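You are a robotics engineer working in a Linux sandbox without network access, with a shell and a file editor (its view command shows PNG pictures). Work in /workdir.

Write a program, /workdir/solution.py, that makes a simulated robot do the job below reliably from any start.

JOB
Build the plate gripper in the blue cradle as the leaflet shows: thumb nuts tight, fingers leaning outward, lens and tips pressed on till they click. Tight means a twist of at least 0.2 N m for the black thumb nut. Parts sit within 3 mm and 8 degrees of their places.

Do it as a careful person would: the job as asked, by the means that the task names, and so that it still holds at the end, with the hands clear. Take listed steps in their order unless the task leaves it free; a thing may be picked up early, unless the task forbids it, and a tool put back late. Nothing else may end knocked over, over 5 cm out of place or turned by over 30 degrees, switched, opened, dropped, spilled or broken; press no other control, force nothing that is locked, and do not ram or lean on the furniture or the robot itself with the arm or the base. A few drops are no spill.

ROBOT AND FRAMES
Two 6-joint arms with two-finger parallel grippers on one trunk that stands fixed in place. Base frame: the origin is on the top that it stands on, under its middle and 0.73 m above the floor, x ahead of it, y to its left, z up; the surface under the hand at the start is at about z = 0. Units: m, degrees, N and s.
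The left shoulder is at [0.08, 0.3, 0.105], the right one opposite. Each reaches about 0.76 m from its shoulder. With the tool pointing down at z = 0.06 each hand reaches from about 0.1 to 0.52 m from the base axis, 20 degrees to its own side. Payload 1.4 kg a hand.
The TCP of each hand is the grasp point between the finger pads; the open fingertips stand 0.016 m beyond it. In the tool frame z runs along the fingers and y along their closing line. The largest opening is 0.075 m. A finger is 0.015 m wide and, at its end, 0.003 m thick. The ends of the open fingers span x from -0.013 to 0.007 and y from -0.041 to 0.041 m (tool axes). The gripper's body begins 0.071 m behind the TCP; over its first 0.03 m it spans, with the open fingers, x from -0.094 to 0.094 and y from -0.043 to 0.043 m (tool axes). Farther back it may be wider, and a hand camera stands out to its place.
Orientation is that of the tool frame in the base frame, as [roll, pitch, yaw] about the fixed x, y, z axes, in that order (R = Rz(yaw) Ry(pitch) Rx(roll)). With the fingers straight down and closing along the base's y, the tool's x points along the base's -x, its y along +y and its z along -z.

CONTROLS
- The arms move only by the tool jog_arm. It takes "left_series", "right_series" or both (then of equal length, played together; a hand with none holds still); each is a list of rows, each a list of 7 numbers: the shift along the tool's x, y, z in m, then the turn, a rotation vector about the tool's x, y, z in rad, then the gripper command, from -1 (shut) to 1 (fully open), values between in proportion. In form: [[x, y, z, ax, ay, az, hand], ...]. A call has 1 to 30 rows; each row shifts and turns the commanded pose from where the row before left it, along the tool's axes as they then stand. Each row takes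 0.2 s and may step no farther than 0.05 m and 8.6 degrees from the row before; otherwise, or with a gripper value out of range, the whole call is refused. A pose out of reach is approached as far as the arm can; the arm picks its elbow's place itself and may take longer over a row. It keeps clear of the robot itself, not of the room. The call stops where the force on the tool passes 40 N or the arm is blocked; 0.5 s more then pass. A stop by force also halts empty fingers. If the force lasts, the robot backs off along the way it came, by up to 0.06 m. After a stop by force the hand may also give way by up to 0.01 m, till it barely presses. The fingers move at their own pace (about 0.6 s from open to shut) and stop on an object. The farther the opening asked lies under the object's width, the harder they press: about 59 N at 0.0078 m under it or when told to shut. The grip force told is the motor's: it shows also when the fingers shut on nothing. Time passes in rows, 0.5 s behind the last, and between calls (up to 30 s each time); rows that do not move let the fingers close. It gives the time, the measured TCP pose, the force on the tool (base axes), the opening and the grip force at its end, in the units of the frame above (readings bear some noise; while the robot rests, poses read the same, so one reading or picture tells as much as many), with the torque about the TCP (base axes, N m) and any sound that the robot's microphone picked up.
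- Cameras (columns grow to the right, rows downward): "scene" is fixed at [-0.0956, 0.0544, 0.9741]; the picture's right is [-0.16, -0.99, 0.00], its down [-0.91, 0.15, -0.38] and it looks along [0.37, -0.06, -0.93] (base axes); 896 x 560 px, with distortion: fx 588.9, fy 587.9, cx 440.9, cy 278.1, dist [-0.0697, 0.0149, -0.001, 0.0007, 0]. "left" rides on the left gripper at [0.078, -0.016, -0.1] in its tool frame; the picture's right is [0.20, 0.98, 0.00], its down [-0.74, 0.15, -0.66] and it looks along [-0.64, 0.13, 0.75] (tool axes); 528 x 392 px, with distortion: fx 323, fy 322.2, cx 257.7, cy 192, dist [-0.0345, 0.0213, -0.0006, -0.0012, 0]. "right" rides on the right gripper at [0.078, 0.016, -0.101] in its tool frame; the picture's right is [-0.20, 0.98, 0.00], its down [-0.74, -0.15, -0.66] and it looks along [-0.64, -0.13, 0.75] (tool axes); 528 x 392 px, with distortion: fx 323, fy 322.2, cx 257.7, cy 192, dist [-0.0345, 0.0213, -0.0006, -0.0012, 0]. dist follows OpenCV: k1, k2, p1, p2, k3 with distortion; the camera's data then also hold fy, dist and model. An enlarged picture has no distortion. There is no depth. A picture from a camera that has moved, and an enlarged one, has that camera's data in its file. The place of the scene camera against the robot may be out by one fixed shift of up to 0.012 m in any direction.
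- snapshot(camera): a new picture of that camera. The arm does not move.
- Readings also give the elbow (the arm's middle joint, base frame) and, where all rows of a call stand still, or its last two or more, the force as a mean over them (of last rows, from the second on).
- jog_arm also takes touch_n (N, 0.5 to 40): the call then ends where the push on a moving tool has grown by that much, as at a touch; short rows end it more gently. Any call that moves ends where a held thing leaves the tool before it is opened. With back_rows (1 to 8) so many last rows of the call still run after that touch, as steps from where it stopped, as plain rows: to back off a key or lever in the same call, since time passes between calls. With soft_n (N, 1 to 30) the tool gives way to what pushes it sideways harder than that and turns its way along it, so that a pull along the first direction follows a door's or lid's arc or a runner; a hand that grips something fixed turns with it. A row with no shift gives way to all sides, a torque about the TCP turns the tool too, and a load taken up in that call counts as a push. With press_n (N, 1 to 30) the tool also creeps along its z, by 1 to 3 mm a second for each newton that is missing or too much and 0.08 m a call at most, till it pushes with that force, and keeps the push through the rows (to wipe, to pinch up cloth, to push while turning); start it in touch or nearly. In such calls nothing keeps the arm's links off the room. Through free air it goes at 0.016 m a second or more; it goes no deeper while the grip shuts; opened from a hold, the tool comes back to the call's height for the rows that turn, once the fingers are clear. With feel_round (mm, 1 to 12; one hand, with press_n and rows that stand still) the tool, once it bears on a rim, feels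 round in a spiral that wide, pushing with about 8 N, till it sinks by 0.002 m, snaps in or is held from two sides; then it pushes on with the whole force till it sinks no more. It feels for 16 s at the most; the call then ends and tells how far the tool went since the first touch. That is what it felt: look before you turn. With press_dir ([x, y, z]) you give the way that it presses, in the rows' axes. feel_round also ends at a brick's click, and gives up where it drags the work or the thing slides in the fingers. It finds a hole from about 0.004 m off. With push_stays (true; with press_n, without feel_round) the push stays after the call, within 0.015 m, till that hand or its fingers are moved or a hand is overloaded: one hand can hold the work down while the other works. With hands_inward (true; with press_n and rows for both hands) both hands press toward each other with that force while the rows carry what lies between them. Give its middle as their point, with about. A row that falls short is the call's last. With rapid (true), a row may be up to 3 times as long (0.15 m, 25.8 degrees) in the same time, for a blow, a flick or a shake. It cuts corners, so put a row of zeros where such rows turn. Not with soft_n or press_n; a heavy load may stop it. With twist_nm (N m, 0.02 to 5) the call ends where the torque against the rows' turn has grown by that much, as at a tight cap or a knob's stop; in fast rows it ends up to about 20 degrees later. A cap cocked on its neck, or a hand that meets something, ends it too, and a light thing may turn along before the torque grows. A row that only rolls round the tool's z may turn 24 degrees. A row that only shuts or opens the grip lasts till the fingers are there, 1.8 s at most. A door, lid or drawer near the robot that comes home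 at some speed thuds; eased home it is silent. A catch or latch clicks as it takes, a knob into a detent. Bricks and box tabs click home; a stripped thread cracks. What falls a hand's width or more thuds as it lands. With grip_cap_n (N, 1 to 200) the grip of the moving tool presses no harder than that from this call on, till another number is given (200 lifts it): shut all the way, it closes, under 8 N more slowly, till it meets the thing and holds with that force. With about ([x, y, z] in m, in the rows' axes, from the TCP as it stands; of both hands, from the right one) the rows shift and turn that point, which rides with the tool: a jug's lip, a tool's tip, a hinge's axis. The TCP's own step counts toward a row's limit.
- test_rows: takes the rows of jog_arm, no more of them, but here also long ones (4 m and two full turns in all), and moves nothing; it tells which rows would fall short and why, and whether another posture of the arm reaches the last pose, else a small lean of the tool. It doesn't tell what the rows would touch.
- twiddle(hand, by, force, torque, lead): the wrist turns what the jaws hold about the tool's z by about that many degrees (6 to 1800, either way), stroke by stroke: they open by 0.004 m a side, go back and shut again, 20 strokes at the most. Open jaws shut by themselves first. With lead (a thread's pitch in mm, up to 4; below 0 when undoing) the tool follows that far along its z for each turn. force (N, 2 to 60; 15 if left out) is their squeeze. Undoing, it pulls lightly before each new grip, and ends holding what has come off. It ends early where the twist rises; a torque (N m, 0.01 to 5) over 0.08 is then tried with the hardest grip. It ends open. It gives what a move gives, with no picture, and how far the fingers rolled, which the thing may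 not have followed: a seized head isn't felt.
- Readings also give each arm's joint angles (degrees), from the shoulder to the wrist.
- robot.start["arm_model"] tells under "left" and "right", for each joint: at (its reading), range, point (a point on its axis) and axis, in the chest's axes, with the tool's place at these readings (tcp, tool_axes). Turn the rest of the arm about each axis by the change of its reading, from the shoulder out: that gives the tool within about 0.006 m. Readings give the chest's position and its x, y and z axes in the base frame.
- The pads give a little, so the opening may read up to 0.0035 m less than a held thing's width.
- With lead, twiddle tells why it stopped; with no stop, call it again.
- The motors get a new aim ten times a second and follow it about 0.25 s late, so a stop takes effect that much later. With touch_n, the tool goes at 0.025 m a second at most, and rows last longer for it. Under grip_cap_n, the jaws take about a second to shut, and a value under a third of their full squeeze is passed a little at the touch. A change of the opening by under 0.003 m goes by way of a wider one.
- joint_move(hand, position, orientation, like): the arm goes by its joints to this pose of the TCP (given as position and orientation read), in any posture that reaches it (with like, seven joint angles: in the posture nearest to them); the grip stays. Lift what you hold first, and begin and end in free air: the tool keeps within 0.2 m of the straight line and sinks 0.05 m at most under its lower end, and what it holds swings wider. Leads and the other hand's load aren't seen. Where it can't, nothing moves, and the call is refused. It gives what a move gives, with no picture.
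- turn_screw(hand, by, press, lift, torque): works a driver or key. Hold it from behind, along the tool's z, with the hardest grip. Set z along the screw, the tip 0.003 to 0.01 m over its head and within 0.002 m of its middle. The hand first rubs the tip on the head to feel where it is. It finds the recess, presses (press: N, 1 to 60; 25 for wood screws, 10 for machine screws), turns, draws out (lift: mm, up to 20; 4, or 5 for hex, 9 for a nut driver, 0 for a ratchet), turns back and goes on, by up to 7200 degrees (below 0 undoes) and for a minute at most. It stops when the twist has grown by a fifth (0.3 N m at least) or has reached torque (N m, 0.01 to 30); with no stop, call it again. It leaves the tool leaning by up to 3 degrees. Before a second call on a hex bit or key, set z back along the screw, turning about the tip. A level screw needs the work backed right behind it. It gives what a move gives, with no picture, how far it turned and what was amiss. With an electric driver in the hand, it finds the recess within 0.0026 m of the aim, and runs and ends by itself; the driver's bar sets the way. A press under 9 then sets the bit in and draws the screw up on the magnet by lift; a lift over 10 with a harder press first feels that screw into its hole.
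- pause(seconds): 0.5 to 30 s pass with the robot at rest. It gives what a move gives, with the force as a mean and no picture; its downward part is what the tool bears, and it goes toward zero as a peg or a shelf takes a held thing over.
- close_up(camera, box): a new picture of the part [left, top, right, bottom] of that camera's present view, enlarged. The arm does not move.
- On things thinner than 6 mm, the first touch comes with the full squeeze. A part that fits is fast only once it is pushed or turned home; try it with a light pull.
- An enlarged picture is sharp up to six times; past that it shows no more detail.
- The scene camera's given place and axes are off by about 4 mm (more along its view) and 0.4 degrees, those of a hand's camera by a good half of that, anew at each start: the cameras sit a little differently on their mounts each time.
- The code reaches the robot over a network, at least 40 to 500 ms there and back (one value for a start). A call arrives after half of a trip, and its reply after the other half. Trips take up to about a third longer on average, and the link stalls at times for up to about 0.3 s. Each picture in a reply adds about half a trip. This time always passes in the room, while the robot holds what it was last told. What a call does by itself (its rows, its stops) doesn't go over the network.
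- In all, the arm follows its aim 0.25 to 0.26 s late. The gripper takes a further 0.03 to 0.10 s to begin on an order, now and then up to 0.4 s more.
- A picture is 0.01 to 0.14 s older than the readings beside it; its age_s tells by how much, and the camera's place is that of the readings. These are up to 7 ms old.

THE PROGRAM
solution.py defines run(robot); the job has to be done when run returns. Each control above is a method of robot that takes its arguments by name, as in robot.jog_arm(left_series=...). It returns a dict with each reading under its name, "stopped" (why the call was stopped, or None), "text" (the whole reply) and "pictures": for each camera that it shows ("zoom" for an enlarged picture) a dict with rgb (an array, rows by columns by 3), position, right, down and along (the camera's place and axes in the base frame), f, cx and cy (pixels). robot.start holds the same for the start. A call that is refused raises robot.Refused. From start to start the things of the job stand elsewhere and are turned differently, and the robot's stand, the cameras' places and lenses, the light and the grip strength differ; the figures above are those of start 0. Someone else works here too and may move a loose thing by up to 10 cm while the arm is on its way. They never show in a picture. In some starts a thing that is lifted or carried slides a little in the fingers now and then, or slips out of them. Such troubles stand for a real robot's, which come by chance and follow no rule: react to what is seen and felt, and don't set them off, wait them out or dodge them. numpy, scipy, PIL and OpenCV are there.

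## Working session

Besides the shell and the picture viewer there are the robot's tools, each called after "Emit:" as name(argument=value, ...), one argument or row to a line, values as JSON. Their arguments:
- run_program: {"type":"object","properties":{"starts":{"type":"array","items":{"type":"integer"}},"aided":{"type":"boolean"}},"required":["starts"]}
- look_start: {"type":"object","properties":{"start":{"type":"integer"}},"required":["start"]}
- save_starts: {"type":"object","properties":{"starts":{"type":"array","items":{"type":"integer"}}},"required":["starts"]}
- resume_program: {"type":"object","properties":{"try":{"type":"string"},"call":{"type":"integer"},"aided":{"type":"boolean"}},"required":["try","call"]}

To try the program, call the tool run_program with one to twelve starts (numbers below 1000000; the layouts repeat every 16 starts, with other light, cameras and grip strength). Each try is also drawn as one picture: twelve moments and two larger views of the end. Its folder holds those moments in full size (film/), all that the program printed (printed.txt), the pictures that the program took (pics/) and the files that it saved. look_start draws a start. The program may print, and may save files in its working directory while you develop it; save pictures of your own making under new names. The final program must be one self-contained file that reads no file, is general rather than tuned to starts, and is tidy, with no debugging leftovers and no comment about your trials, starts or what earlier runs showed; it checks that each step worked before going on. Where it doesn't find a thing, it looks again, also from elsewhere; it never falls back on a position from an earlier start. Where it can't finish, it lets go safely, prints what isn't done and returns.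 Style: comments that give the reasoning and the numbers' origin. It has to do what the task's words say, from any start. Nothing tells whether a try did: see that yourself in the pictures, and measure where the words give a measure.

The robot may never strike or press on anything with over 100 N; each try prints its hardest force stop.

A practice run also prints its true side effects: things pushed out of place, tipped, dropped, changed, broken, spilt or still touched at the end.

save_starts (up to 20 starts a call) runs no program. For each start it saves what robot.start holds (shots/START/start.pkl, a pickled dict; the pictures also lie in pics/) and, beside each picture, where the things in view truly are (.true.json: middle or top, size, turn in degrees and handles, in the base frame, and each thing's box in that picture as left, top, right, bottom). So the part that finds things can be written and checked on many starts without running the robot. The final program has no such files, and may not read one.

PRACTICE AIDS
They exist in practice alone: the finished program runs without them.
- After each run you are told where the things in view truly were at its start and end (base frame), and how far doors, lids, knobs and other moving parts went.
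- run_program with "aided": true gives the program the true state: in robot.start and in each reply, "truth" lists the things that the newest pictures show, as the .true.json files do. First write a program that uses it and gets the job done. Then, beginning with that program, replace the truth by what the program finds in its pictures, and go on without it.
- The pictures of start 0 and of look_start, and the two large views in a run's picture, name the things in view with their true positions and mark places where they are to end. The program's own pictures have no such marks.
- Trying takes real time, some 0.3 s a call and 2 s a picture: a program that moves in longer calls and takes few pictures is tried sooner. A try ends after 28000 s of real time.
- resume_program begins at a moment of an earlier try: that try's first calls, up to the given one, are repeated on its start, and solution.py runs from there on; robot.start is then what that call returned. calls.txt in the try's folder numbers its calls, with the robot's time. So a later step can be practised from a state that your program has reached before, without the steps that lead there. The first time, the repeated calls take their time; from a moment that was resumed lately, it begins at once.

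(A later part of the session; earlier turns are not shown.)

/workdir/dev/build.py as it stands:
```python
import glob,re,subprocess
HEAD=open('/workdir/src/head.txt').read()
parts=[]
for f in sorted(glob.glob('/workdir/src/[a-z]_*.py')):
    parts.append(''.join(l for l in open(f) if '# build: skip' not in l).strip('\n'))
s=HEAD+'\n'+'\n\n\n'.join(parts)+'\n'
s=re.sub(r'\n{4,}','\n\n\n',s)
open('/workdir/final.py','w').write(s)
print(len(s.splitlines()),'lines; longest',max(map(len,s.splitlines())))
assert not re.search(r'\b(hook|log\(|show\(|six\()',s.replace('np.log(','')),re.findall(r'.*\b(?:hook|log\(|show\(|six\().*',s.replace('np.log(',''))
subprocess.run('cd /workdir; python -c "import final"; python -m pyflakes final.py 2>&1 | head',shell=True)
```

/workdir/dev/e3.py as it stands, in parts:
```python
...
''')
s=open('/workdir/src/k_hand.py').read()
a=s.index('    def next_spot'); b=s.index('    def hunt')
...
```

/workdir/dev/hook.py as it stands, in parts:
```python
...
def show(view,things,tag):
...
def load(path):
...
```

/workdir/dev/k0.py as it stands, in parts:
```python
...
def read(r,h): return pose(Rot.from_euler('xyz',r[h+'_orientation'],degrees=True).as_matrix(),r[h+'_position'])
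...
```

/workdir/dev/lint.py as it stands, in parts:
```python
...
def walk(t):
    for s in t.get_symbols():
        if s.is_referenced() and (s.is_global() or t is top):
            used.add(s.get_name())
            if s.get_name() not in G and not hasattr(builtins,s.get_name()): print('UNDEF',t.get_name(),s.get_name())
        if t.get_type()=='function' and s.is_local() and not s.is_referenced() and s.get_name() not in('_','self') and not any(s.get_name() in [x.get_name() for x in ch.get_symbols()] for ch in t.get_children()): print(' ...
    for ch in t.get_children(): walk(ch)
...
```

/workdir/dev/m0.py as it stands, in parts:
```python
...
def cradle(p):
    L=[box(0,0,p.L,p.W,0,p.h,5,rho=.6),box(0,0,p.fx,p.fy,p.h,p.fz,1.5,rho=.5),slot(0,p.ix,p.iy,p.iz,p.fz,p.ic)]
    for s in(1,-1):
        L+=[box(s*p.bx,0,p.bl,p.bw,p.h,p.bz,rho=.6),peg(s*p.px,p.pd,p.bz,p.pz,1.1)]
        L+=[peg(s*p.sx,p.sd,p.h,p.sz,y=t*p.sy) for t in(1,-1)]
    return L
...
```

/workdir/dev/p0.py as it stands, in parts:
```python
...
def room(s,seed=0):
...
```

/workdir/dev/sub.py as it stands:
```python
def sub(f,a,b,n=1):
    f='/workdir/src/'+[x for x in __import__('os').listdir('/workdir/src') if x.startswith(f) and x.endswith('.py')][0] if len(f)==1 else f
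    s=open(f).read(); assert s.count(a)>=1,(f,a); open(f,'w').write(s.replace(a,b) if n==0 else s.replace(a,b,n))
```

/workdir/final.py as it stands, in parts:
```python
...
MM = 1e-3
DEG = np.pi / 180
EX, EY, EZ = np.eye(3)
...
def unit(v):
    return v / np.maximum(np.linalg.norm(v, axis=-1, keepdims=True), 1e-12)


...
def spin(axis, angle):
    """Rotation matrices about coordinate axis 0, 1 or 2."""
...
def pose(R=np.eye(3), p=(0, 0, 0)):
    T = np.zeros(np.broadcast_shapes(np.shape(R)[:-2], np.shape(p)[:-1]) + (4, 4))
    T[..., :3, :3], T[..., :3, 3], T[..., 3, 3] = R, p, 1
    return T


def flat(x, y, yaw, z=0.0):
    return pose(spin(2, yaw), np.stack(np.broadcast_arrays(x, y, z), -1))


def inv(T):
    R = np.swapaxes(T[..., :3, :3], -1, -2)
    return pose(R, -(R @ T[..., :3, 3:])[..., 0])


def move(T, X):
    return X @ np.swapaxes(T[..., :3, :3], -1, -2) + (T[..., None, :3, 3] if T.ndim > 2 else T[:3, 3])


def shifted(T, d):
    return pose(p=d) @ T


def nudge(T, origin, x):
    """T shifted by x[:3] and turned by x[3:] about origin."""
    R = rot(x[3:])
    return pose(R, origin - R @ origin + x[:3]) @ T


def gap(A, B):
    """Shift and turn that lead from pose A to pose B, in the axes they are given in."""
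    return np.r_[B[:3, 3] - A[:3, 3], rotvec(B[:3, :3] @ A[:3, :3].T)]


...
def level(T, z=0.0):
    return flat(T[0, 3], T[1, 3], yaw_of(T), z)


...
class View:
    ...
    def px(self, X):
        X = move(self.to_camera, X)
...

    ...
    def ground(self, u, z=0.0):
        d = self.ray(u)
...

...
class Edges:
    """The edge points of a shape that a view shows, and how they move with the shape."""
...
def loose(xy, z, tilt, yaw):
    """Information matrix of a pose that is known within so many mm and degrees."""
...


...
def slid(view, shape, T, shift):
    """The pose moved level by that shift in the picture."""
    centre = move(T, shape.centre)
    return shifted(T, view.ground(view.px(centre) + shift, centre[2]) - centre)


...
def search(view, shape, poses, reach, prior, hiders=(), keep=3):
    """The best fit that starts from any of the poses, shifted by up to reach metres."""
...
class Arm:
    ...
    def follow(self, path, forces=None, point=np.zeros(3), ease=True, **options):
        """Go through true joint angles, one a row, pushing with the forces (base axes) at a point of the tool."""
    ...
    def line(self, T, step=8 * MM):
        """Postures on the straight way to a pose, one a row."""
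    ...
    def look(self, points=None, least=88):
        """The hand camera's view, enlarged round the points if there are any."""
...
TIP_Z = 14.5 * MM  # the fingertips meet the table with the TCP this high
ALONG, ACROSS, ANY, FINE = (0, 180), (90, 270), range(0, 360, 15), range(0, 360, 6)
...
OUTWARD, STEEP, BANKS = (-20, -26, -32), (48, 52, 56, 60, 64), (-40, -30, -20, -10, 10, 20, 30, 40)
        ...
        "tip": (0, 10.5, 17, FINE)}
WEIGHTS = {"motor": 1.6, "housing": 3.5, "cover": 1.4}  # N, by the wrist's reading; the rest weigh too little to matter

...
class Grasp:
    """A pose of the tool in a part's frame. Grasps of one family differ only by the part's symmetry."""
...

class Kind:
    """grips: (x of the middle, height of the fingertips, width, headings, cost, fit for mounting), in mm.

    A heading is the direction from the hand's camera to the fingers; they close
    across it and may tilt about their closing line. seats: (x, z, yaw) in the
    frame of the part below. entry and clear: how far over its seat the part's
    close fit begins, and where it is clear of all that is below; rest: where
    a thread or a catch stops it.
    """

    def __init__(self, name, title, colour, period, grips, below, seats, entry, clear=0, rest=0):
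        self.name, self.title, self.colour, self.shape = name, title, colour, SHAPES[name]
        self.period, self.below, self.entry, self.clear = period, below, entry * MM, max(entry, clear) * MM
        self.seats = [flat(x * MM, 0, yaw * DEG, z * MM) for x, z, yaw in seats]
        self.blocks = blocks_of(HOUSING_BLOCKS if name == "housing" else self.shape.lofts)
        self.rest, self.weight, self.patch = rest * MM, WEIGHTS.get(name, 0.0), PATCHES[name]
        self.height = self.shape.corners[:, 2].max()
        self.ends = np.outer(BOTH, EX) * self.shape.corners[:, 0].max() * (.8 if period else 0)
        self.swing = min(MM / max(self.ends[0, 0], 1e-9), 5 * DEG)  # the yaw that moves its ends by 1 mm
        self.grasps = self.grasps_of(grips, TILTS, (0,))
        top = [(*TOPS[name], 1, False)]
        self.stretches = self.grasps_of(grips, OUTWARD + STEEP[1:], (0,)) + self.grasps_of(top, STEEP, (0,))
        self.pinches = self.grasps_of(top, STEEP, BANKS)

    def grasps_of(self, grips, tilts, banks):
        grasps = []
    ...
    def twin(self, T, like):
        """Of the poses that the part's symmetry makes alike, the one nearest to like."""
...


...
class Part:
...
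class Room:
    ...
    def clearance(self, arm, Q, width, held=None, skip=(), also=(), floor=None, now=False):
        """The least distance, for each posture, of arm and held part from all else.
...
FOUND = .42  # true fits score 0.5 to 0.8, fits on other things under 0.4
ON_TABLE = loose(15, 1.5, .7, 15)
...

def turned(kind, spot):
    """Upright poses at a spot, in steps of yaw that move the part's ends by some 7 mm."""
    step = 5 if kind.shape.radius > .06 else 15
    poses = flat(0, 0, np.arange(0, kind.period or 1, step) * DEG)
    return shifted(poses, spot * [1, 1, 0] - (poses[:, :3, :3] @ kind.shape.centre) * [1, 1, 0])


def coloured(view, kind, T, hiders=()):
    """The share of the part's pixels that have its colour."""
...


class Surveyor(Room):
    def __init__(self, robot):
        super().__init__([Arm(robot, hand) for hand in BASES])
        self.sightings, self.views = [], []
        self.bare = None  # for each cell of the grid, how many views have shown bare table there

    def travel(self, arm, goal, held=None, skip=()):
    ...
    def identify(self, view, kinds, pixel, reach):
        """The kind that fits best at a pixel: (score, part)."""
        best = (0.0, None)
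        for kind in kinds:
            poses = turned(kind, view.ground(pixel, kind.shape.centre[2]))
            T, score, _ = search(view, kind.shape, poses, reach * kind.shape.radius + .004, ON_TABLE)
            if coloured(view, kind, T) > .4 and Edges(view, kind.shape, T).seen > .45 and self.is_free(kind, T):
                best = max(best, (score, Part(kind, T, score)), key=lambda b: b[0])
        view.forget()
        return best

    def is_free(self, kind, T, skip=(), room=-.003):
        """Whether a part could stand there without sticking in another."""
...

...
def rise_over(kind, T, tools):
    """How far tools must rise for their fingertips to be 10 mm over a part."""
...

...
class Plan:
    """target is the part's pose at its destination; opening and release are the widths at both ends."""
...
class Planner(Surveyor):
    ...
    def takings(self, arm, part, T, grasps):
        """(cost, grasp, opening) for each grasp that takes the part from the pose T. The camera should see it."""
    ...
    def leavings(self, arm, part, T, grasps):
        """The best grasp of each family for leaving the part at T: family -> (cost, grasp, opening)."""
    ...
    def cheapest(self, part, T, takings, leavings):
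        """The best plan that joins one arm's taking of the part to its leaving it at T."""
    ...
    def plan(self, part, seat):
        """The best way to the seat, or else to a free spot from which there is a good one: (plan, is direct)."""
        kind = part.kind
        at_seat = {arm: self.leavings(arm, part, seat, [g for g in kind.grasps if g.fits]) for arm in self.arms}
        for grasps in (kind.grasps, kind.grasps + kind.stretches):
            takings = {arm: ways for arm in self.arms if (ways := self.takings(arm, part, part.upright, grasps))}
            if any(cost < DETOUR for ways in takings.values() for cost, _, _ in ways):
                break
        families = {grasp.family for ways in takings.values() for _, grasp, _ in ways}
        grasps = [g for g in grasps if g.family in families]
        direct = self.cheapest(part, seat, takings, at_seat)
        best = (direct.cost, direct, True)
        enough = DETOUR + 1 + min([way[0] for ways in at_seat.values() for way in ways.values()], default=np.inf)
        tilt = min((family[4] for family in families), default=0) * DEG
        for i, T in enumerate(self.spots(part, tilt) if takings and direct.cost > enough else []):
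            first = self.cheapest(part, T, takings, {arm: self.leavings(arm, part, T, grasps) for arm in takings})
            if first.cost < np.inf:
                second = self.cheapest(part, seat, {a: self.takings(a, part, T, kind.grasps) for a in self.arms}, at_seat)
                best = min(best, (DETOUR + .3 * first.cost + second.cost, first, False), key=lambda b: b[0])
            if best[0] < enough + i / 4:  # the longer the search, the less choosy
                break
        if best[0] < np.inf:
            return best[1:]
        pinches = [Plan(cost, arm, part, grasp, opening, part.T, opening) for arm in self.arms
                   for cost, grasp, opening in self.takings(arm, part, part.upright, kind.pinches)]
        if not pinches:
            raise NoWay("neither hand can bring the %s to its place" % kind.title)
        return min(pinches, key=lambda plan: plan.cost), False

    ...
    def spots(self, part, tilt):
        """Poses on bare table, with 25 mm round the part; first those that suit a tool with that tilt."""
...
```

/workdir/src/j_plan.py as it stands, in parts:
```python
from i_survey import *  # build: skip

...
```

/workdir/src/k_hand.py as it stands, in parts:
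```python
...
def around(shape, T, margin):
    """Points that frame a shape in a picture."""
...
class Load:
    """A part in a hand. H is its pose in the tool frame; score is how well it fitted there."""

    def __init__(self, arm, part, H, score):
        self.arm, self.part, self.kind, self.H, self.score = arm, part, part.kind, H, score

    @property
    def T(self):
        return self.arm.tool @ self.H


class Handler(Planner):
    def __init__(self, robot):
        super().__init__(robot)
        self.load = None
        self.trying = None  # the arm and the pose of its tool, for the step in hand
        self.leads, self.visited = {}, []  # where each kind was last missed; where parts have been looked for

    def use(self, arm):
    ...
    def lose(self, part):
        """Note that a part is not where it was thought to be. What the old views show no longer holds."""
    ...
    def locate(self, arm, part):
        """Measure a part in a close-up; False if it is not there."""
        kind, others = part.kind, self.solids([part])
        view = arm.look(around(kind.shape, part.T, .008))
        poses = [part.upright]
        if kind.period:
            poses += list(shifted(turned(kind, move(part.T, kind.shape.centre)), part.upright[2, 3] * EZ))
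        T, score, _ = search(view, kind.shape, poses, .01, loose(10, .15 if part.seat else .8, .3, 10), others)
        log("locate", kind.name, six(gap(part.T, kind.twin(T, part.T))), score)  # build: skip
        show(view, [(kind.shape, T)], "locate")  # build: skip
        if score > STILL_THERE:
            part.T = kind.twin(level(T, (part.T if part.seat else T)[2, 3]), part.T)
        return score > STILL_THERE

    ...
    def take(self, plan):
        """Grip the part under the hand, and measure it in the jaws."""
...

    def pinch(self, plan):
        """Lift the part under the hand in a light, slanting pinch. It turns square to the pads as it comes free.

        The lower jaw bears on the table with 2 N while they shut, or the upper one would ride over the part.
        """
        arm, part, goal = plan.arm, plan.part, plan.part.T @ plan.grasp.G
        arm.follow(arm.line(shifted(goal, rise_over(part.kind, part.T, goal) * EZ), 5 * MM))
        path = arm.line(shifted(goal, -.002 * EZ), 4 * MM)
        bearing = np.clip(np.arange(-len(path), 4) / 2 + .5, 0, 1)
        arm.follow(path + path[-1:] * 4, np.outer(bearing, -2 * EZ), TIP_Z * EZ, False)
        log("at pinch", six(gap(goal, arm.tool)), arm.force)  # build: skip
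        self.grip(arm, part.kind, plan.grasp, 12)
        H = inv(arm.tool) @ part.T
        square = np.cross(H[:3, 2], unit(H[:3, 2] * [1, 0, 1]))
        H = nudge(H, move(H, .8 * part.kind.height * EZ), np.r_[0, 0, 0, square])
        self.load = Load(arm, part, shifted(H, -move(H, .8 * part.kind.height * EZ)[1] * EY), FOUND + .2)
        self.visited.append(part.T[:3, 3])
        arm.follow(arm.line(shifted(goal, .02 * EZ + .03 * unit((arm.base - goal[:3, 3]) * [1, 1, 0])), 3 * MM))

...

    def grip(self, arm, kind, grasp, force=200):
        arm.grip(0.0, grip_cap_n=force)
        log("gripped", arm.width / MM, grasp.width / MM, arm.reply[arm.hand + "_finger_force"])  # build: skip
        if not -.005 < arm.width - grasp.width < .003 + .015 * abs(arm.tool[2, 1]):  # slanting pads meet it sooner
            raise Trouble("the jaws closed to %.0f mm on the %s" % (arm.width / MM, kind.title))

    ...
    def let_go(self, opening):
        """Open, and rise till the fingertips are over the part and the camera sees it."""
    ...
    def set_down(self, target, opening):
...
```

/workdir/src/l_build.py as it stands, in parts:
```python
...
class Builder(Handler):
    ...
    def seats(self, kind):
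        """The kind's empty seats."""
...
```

View /workdir/pics/m0.png

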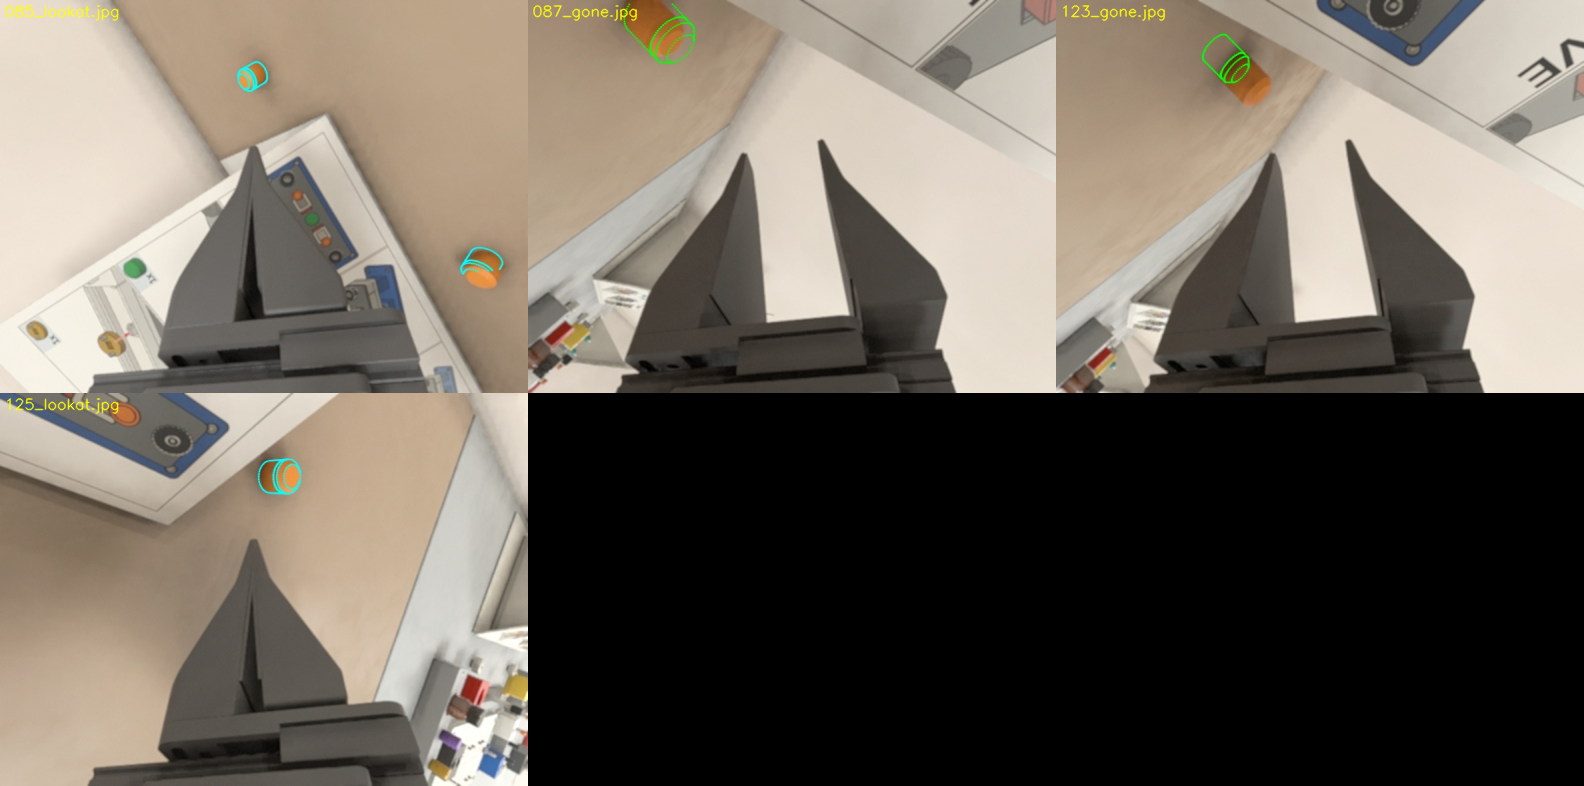

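```bash
cd /workdir/dev; cp -r ../src src_040; grep -n "upright" ../src/*.py | grep -v '"""\|# ' | cut -c1-150; cat > e2.py <<'E'
from sub import sub
import re
sub('c','''    """The pose moved level by that shift in the picture."""
    centre = move(T, shape.centre)
    return shifted(T, view.ground(view.px(centre) + shift, centre[2]) - centre)
''','''    """The pose moved by that shift in the picture: level, unless the line of sight is within some 15 degrees of level."""
    centre = move(T, shape.centre)
    ray = unit(view.ray(view.px(centre) + shift))
    weighted = ray * [1, 1, 600 * ray[2] ** 2]
    return shifted(T, view.eye + ray * ((centre - view.eye) @ weighted) / (ray @ weighted) - centre)
''')
sub('g','''WEIGHTS = {''','''# How the parts that can topple then lie: toward which of their sides they have fallen and by how many degrees, till
# their outline met the table; and where they can be held (x, z, width).
TOPPLED = {"motor": [(0, 90, 0, 22, 28), (90, 90, 0, 22, 44)], "nut": [(0, 90, 0, 11, 25)], "lens": [(0, 90, 0, 10, 22)],
           "finger": [(0, 79, 7.5, 33, 13.9), (180, 115.5, 13, 47, 13.9), (90, 98, 14, 60, 7.9), (270, 98, 14, 60, 7.9)],
           "tip": [(0, 90, 0, 11, 17)]}
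WEIGHTS = {''')
sub('g','''class Kind:
''','''class Side:
    """A way for a toppled part to lie: its pose, and grasps for standing it up.

    The hand cannot always turn it all the way; it may leave it in one of the leans, from which it rocks upright.
    """

    def __init__(self, kind, azimuth, fall, x, z, width):
        def fallen(angle):
            R = spin(1, angle * DEG) @ spin(2, -azimuth * DEG)
            return pose(R, -(kind.shape.corners @ R[2]).min() * EZ)

        self.pose, self.leans = fallen(fall), [fallen(angle) for angle in (0, 6, 12)]
        hold = move(self.pose, np.array([x, 0, z]) * MM)
        grips = [(0, max(hold[2] / MM - 5.5, 1.5), width, ALONG, 0, False)]  # the pads' middle is 5.5 mm over their ends
        self.grasps = [Grasp(inv(self.pose) @ flat(*hold[:2], 0) @ g.G, g.width, 0, (*g.family, i), False)
                       for i, g in enumerate(kind.grasps_of(grips, OUTWARD + (-36, 40, 44, 48, 52), (0,)))]


class Kind:
''')
sub('g','''        self.pinches = self.grasps_of(top, STEEP, BANKS)
''','''        self.pinches = self.grasps_of(top, STEEP, BANKS)
        self.sides = [Side(self, *side) for side in TOPPLED.get(name, ())]
''')
sub('h','''    @property
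    def upright(self):
        """Its pose without the errors of measuring: level, and on the table unless it clearly lies on something."""
        return level(self.T, self.T[2, 3] * (self.T[2, 3] > .006))
''','''    @property
    def side(self):
        """How it lies, if it has toppled."""
        return next((side for side in self.kind.sides if side.pose[2, :3] @ self.T[2, :3] > .95), None)

    @property
    def resting(self):
        """Its pose without the errors of measuring: level, and on the table unless it clearly lies on something."""
        lie = self.side.pose if self.side else np.eye(4)
        T = self.T @ inv(lie)
        return level(T, T[2, 3] * (T[2, 3] > .006)) @ lie
''')
for f in ('i_survey','j_plan','k_hand','l_build'):
    p='/workdir/src/%s.py'%f; s=open(p).read(); open(p,'w').write(re.sub(r'\.upright\b','.resting',s))
sub('i','''def turned(kind, spot):
    """Upright poses at a spot, in steps of yaw that move the part's ends by some 7 mm."""
    step = 5 if kind.shape.radius > .06 else 15
    poses = flat(0, 0, np.arange(0, kind.period or 1, step) * DEG)
    return shifted(poses, spot * [1, 1, 0] - (poses[:, :3, :3] @ kind.shape.centre) * [1, 1, 0])
''','''def turned(kind, T):
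    """The pose turned about the part's middle, in steps of yaw that move its ends by some 7 mm."""
    yaws = np.arange(0, (kind.period or 1) if T[2, 2] > .7 else 360, 5 if kind.shape.radius > .06 else 15) * DEG
    return [nudge(T, move(T, kind.shape.centre), np.r_[np.zeros(5), yaw]) for yaw in yaws]
''')
sub('i','''        self.sightings, self.views = [], []
''','''        self.sightings, self.views = [], []
        self.leads = {}  # where a part of each kind was last missed
''')
sub('k','''        self.leads, self.visited = {}, []  # where each kind was last missed; where parts have been looked for
''','''        self.visited = []  # where parts have been looked for
''')
sub('i','''        """The kind that fits best at a pixel: (score, part)."""
        best = (0.0, None)
        for kind in kinds:
            poses = turned(kind, view.ground(pixel, kind.shape.centre[2]))
            T, score, _ = search(view, kind.shape, poses, reach * kind.shape.radius + .004, ON_TABLE)
            if coloured(view, kind, T) > .4 and Edges(view, kind.shape, T).seen > .45 and self.is_free(kind, T):
                best = max(best, (score, Part(kind, T, score)), key=lambda b: b[0])
''','''        """The kind that fits best at a pixel: (score, part). One that went missing may have toppled."""
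        best = (0.0, None)
        for kind in kinds:
            for lie, doubt in [(np.eye(4), 0)] + [(side.pose, .05) for side in kind.sides if kind in self.leads]:
                centre = move(lie, kind.shape.centre)
                poses = turned(kind, shifted(lie, view.ground(pixel, centre[2]) - centre))
                T, score, _ = search(view, kind.shape, poses, reach * kind.shape.radius + .004, ON_TABLE)
                if coloured(view, kind, T) > .4 and Edges(view, kind.shape, T).seen > .45 and self.is_free(kind, T):
                    best = max(best, (score - doubt, Part(kind, T, score)), key=lambda b: b[0])
''')
sub('k','''        poses = [part.resting]
        if kind.period:
            poses += list(shifted(turned(kind, move(part.T, kind.shape.centre)), part.resting[2, 3] * EZ))
        T, score, _ = search(view, kind.shape, poses, .01, loose(10, .15 if part.seat else .8, .3, 10), others)
''','''        prior = loose(10, .15 if part.seat else .8, .3, 10)
        T, score, _ = search(view, kind.shape, turned(kind, part.resting), .01, prior, others)
''')
sub('k','''            part.T = kind.twin(level(T, (part.T if part.seat else T)[2, 3]), part.T)
''','''            part.T = T if part.side else kind.twin(level(T, (part.T if part.seat else T)[2, 3]), part.T)
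''')
sub('j','''        for grasps in (kind.grasps, kind.grasps + kind.stretches):
''','''        for grasps in [part.side.grasps] if part.side else [kind.grasps, kind.grasps + kind.stretches]:
''')
sub('j','''        for i, T in enumerate(self.spots(part, tilt) if takings and direct.cost > enough else []):
            first = self.cheapest(part, T, takings, {arm: self.leavings(arm, part, T, grasps) for arm in takings})
            if first.cost < np.inf:
                second = self.cheapest(part, seat, {a: self.takings(a, part, T, kind.grasps) for a in self.arms}, at_seat)
''','''        leans = part.side.leans if part.side else [np.eye(4)]
        places = (spot @ lean for lean in leans for spot in self.spots(part, tilt))
        for i, T in enumerate(places if takings and direct.cost > enough else []):
            first = self.cheapest(part, T, takings, {arm: self.leavings(arm, part, T, grasps) for arm in takings})
            if first.cost < np.inf:
                again = {arm: self.takings(arm, part, level(T), kind.grasps) for arm in self.arms}
                second = self.cheapest(part, seat, again, at_seat)
''')
sub('j','''        pinches = [Plan(cost, arm, part, grasp, opening, part.T, opening) for arm in self.arms
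''','''        pinches = [Plan(cost, arm, part, grasp, opening, part.T, opening) for arm in self.arms if not part.side
''')
s=open('/workdir/src/k_hand.py').read()
a=s.index('    def pinch(self'); b=s.index('    def grip(self')
s=s[:a]+'''    def drag(self, plan):
        """Draw the part under the hand 7 cm nearer, in a light, slanting pinch that would not bear lifting.

        The lower jaw bears on the table with 2 N, or the upper one would ride over the part. The part's
        foot trails behind, so the hand goes back a little at the end, which sets it upright again.
        """
        arm, part, goal = plan.arm, plan.part, plan.part.T @ plan.grasp.G
        arm.follow(arm.line(shifted(goal, rise_over(part.kind, part.T, goal) * EZ), 5 * MM))
        path = arm.line(shifted(goal, -.002 * EZ), 4 * MM)
        bearing = np.clip(np.arange(-len(path), 4) / 2 + .5, 0, 1)
        arm.follow(path + path[-1:] * 4, np.outer(bearing, -2 * EZ), TIP_Z * EZ, False)
        log("at pinch", six(gap(goal, arm.tool)), arm.force)  # build: skip
        self.grip(arm, part.kind, plan.grasp, 12)
        self.load = Load(arm, part, inv(arm.tool) @ part.T, FOUND)
        path = arm.line(shifted(arm.tool, .07 * unit((arm.base - goal[:3, 3]) * [1, 1, 0])), 3 * MM)
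        free = self.clearance(arm, path, arm.width, skip=[part], floor=-1) > 0
        path = path[:max(np.argmin(np.r_[free, False]), 6)]
        path += path[-2:-4:-1]
        arm.follow(path, np.tile(-EZ, (len(path), 1)), TIP_Z * EZ, False)
        log("dragged", len(path), six(gap(goal, arm.tool)), arm.force, arm.width / MM)  # build: skip
        show(arm.look(around(part.kind.shape, self.load.T, .012)), [(part.kind.shape, self.load.T)], "dragged")  # build: skip
        self.let_go(plan.release)
        self.lose(part)  # it may have rocked aside, or toppled

    def shift(self, plan):
        """Bring the part under the hand to a handier spot."""
        if plan.grasp in plan.part.kind.pinches:
            return self.drag(plan)
        self.take(plan)
        self.set_down(plan.target, plan.release)

'''+s[b:]
open('/workdir/src/k_hand.py','w').write(s)
E
python e2.py; python build.py; python - <<'E'
import re
s=open('lint.py').read()
s=re.sub(r"\n        if t.get_type\(\)=='function'.*\n","\n",s)
s+='''
for f in ast.walk(tree):
    if isinstance(f,ast.FunctionDef):
        ld={n.id for n in ast.walk(f) if isinstance(n,ast.Name) and isinstance(n.ctx,ast.Load)}
        st={n.id for n in ast.walk(f) if isinstance(n,ast.Name) and isinstance(n.ctx,ast.Store)}|{a.arg for a in f.args.args}
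        if st-ld-{'_','self'}: print('unused local',f.name,st-ld-{'_','self'})
'''
open('lint.py','w').write(s)
E
python lint.py
```

```text
../src/h_room.py:19:    def upright(self):
../src/j_plan.py:88:            costs, _ = self.ratings(arm, nut, nut.upright, grasps, [(NUT_OPENING - grasps[0].width) / 2], .03)
../src/j_plan.py:113:            takings = {arm: ways for arm in self.arms if (ways := self.takings(arm, part, part.upright, grasps))}
../src/j_plan.py:132:                   for cost, grasp, opening in self.takings(arm, part, part.upright, kind.pinches)]
../src/j_plan.py:144:                   for cost, _, _ in self.takings(arm, part, part.upright, grasps))
../src/k_hand.py:171:        poses = [part.upright]
../src/k_hand.py:173:            poses += list(shifted(turned(kind, move(part.T, kind.shape.centre)), part.upright[2, 3] * EZ))
../src/k_hand.py:201:        return self.ratings(arm, part, part.upright, [plan.grasp], [plan.space], over)[0][0] < np.inf
../src/k_hand.py:228:        if part.upright[2, 3]:
../src/k_hand.py:306:        upright = (spots @ flat(0, 0, np.arange(0, 360, 30) * DEG)).reshape(-1, 4, 4)
../src/k_hand.py:308:            targets = upright @ pose(rot(lean * DEG * load.H[1, :3]))
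../src/l_build.py:219:        Q = arm.solve(nut.upright @ turns @ inv(nut.upright) @ arm.tool, 5 * DEG)
../src/l_build.py:256:        self.trying = arm, nut.upright @ grasp.G
../src/l_build.py:259:        self.go(arm, shifted(nut.upright @ grasp.G, .03 * EZ))
python3.13: No module named pyflakes
2373 lines; longest 132
unused globals {'run'}
unused attrs {'force'}
unknown attrs {'PRIOR'}
longest 132 lines 2373
unused local ground_map {'n'}
unused local blobs {'n'}
unused local sight_seat {'score'}
```

```bash
cd /workdir/dev; nproc; cat > p1.py <<'E'
from p0 import *
import multiprocessing as mp
def one(s):
    job=room(s,1); rng=np.random.default_rng(s+int(sys.argv[1])*100); out=[]
    for name in sys.argv[2].split(','):
        kind=KINDS[name]
        for k,side in enumerate(kind.sides):
            part=rng.choice([p for p in job.parts if p.kind is kind]); T0=part.T
            for _ in range(30):
                part.T=flat(*T0[:2,3],rng.uniform(0,6.28))@side.pose
                if job.is_free(kind,part.T,[part],.003): break
            t=time.time(); seat=job.cradle@flat(.04,0,0,{'motor':.008,'finger':.081,'tip':.134}.get(name,.09))
            if name=='motor': seat=job.cradle@kind.seats[0]
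            r=min(np.linalg.norm(T0[:3,3]-a.base) for a in job.arms)
            try:
                plan,direct=job.plan(part,seat); out.append('%s%d r%.2f:%s%d lean%d %.0fs'%(name[:3],k,r,plan.arm.hand[0],plan.grasp.family[4],round(np.arccos(min(plan.target[2,2],1))/DEG),time.time()-t))
            except Trouble: out.append('%s%d r%.2f:FAIL(%d) %.0fs'%(name[:3],k,r,sum(len(job.takings(a,part,part.resting,side.grasps)) for a in job.arms),time.time()-t))
            part.T=T0
    return '%d '%s+' | '.join(out)
if __name__=='__main__':
    for l in mp.Pool(4).map(one,range(16)): print(l)
E
time python p1.py 0 finger,tip,motor
```

```text
2
0 fin0 r0.17:r-36 lean0 3s | fin1 r0.17:FAIL(13) 10s | fin2 r0.17:FAIL(0) 1s | fin3 r0.17:FAIL(0) 1s | tip0 r0.45:FAIL(1) 3s | mot0 r0.23:r52 lean0 2s | mot1 r0.23:l-26 lean12 9s
1 fin0 r0.26:r-20 lean0 3s | fin1 r0.20:FAIL(3) 4s | fin2 r0.20:FAIL(0) 1s | fin3 r0.20:FAIL(0) 1s | tip0 r0.46:r52 lean6 7s | mot0 r0.15:FAIL(4) 2s | mot1 r0.15:l-36 lean0 1s
2 fin0 r0.32:r-26 lean0 4s | fin1 r0.22:FAIL(16) 8s | fin2 r0.22:FAIL(0) 1s | fin3 r0.22:FAIL(0) 1s | tip0 r0.22:FAIL(10) 4s | mot0 r0.33:l52 lean0 2s | mot1 r0.33:r48 lean6 4s
3 fin0 r0.67:FAIL(0) 0s | fin1 r0.37:FAIL(1) 3s | fin2 r0.67:FAIL(0) 0s | fin3 r0.67:FAIL(0) 1s | tip0 r0.53:FAIL(4) 2s | mot0 r0.36:r44 lean6 3s | mot1 r0.36:l-32 lean6 4s
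4 fin0 r0.14:r-32 lean0 2s | fin1 r0.14:FAIL(2) 3s | fin2 r0.26:FAIL(0) 2s | fin3 r0.26:FAIL(0) 2s | tip0 r0.19:r-32 lean12 9s | mot0 r0.22:r52 lean6 8s | mot1 r0.22:r44 lean12 6s
5 fin0 r0.12:r-20 lean0 3s | fin1 r0.12:FAIL(0) 1s | fin2 r0.12:FAIL(0) 1s | fin3 r0.18:FAIL(0) 1s | tip0 r0.31:FAIL(5) 7s | mot0 r0.29:FAIL(8) 9s | mot1 r0.29:FAIL(5) 4s
6 fin0 r0.22:r-32 lean0 3s | fin1 r0.55:FAIL(0) 1s | fin2 r0.55:FAIL(0) 1s | fin3 r0.22:FAIL(0) 1s | tip0 r0.38:r48 lean6 6s | mot0 r0.42:l-36 lean0 1s | mot1 r0.42:FAIL(4) 2s
7 fin0 r0.38:FAIL(3) 2s | fin1 r0.38:FAIL(8) 2s | fin2 r0.38:FAIL(0) 1s | fin3 r0.29:FAIL(0) 0s | tip0 r0.18:r-36 lean6 5s | mot0 r0.48:FAIL(8) 2s | mot1 r0.48:l52 lean0 2s
8 fin0 r0.49:FAIL(4) 2s | fin1 r0.49:l52 lean12 5s | fin2 r0.49:FAIL(0) 1s | fin3 r0.49:FAIL(0) 1s | tip0 r0.56:l44 lean12 7s | mot0 r0.23:l-36 lean0 2s | mot1 r0.23:l52 lean0 1s
9 fin0 r0.37:r-36 lean0 2s | fin1 r0.47:FAIL(9) 10s | fin2 r0.47:FAIL(0) 1s | fin3 r0.47:FAIL(0) 2s | tip0 r0.15:l-36 lean6 5s | mot0 r0.36:l52 lean0 1s | mot1 r0.36:r52 lean0 2s
10 fin0 r0.40:FAIL(8) 2s | fin1 r0.40:FAIL(8) 2s | fin2 r0.40:FAIL(0) 1s | fin3 r0.21:FAIL(0) 2s | tip0 r0.46:FAIL(2) 2s | mot0 r0.14:l-36 lean0 1s | mot1 r0.14:l-36 lean0 1s
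11 fin0 r0.46:FAIL(0) 1s | fin1 r0.46:FAIL(6) 3s | fin2 r0.46:FAIL(0) 1s | fin3 r0.46:FAIL(0) 1s | tip0 r0.36:FAIL(3) 3s | mot0 r0.17:FAIL(2) 2s | mot1 r0.17:l-36 lean0 2s
12 fin0 r0.40:FAIL(0) 1s | fin1 r0.36:FAIL(9) 3s | fin2 r0.36:FAIL(0) 1s | fin3 r0.36:FAIL(0) 1s | tip0 r0.15:l-36 lean6 5s | mot0 r0.36:FAIL(4) 2s | mot1 r0.36:FAIL(9) 3s
13 fin0 r0.62:FAIL(0) 0s | fin1 r0.62:FAIL(0) 0s | fin2 r0.62:FAIL(0) 0s | fin3 r0.51:FAIL(0) 1s | tip0 r0.73:FAIL(0) 0s | mot0 r0.22:FAIL(5) 8s | mot1 r0.22:FAIL(2) 3s
14 fin0 r0.15:l52 lean0 2s | fin1 r0.17:FAIL(5) 4s | fin2 r0.15:FAIL(0) 1s | fin3 r0.17:FAIL(0) 1s | tip0 r0.40:FAIL(6) 5s | mot0 r0.42:r52 lean0 1s | mot1 r0.42:r44 lean12 2s
15 fin0 r0.38:r-36 lean0 3s | fin1 r0.38:FAIL(8) 3s | fin2 r0.16:FAIL(0) 0s | fin3 r0.16:FAIL(0) 1s | tip0 r0.48:l52 lean6 3s | mot0 r0.30:l52 lean0 0s | mot1 r0.30:FAIL(5) 2s
real	1m21.157s
user	2m32.893s
sys	0m1.889s
```

```bash
cd /workdir; ls; ls dev src; wc -l src/*.py; cat solution.py
```

```text
dev
final.py
pics
runs
shots
solution.py
src
start0
dev:
__pycache__
build.py
cal0.pkl
cal0.py
cal1.py
cradles.pkl
d0.py
d1.py
d2.py
d3.py
d4.py
d5.py
dbg.py
e1.py
e2.py
e3.py
e4.py
ev.py
far.py
fit_cover.pkl
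fit_cradle.pkl
fit_disc.pkl
fit_finger.pkl
fit_housing.pkl
fit_lens.pkl
fit_motor.pkl
fit_nut.pkl
fit_slider.pkl
fit_tip.pkl
fitdims.py
fr.py
g0.py
g1.py
g2.py
g3.py
hook.py
j0.py
jaw.pkl
k0.py
lay.py
ld.py
lf.py
lg.sh
lint.py
m0.py
mont.py
mv.py
ov.py
p0.py
p1.py
plot.py
q13.py
q13b.py
q13c.py
q13d.py
q13e.py
q13f.py
q13g.py
q13h.py
q20.py
q21.py
q4.py
q4b.py
q4c.py
q5.py
q6.py
q7.py
s0.py
s1.py
s2.py
shapes0.py
src_029
src_037
src_040
stub.sh
sub.py
sv.pkl
sv.py
t0.py
t1.py
t2.py
t3.py
t4.py
t5.py
tm.py
trims.npy
v0.py
x1.py

src:
__pycache__
a_kin.py
b_shape.py
c_vision.py
d_parts.py
e_arm.py
f_table.py
g_kinds.py
h_room.py
head.txt
i_survey.py
j_plan.py
k_hand.py
l_build.py
   161 src/a_kin.py
   111 src/b_shape.py
   195 src/c_vision.py
    53 src/d_parts.py
   310 src/e_arm.py
    80 src/f_table.py
   135 src/g_kinds.py
   253 src/h_room.py
   225 src/i_survey.py
   163 src/j_plan.py
   349 src/k_hand.py
   389 src/l_build.py
  2424 total
import sys; sys.path[:0]=['/workdir/src','/workdir/dev']
from l_build import *
import hook,time,traceback
RESUME=None
hook.STOP='none'.split()
def run(robot):
    r=hook.Proxy(robot); t0=time.time(); c0=time.process_time()
    try:
        if RESUME: job=hook.load(RESUME)
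        else:
            job=Builder(r); job.survey(); hook.save(job,'survey')
        job.build(); job.withdraw(); print('undone',[k.name for k in job.undone()])
    except (Exception,SystemExit): log(traceback.format_exc()); print(traceback.format_exc()[-150:])
    import resource; print("MB",resource.getrusage(0).ru_maxrss>>10,"calls",r.n,'sim',r.t,'real',round(time.time()-t0),'cpu',round(time.process_time()-c0))
```

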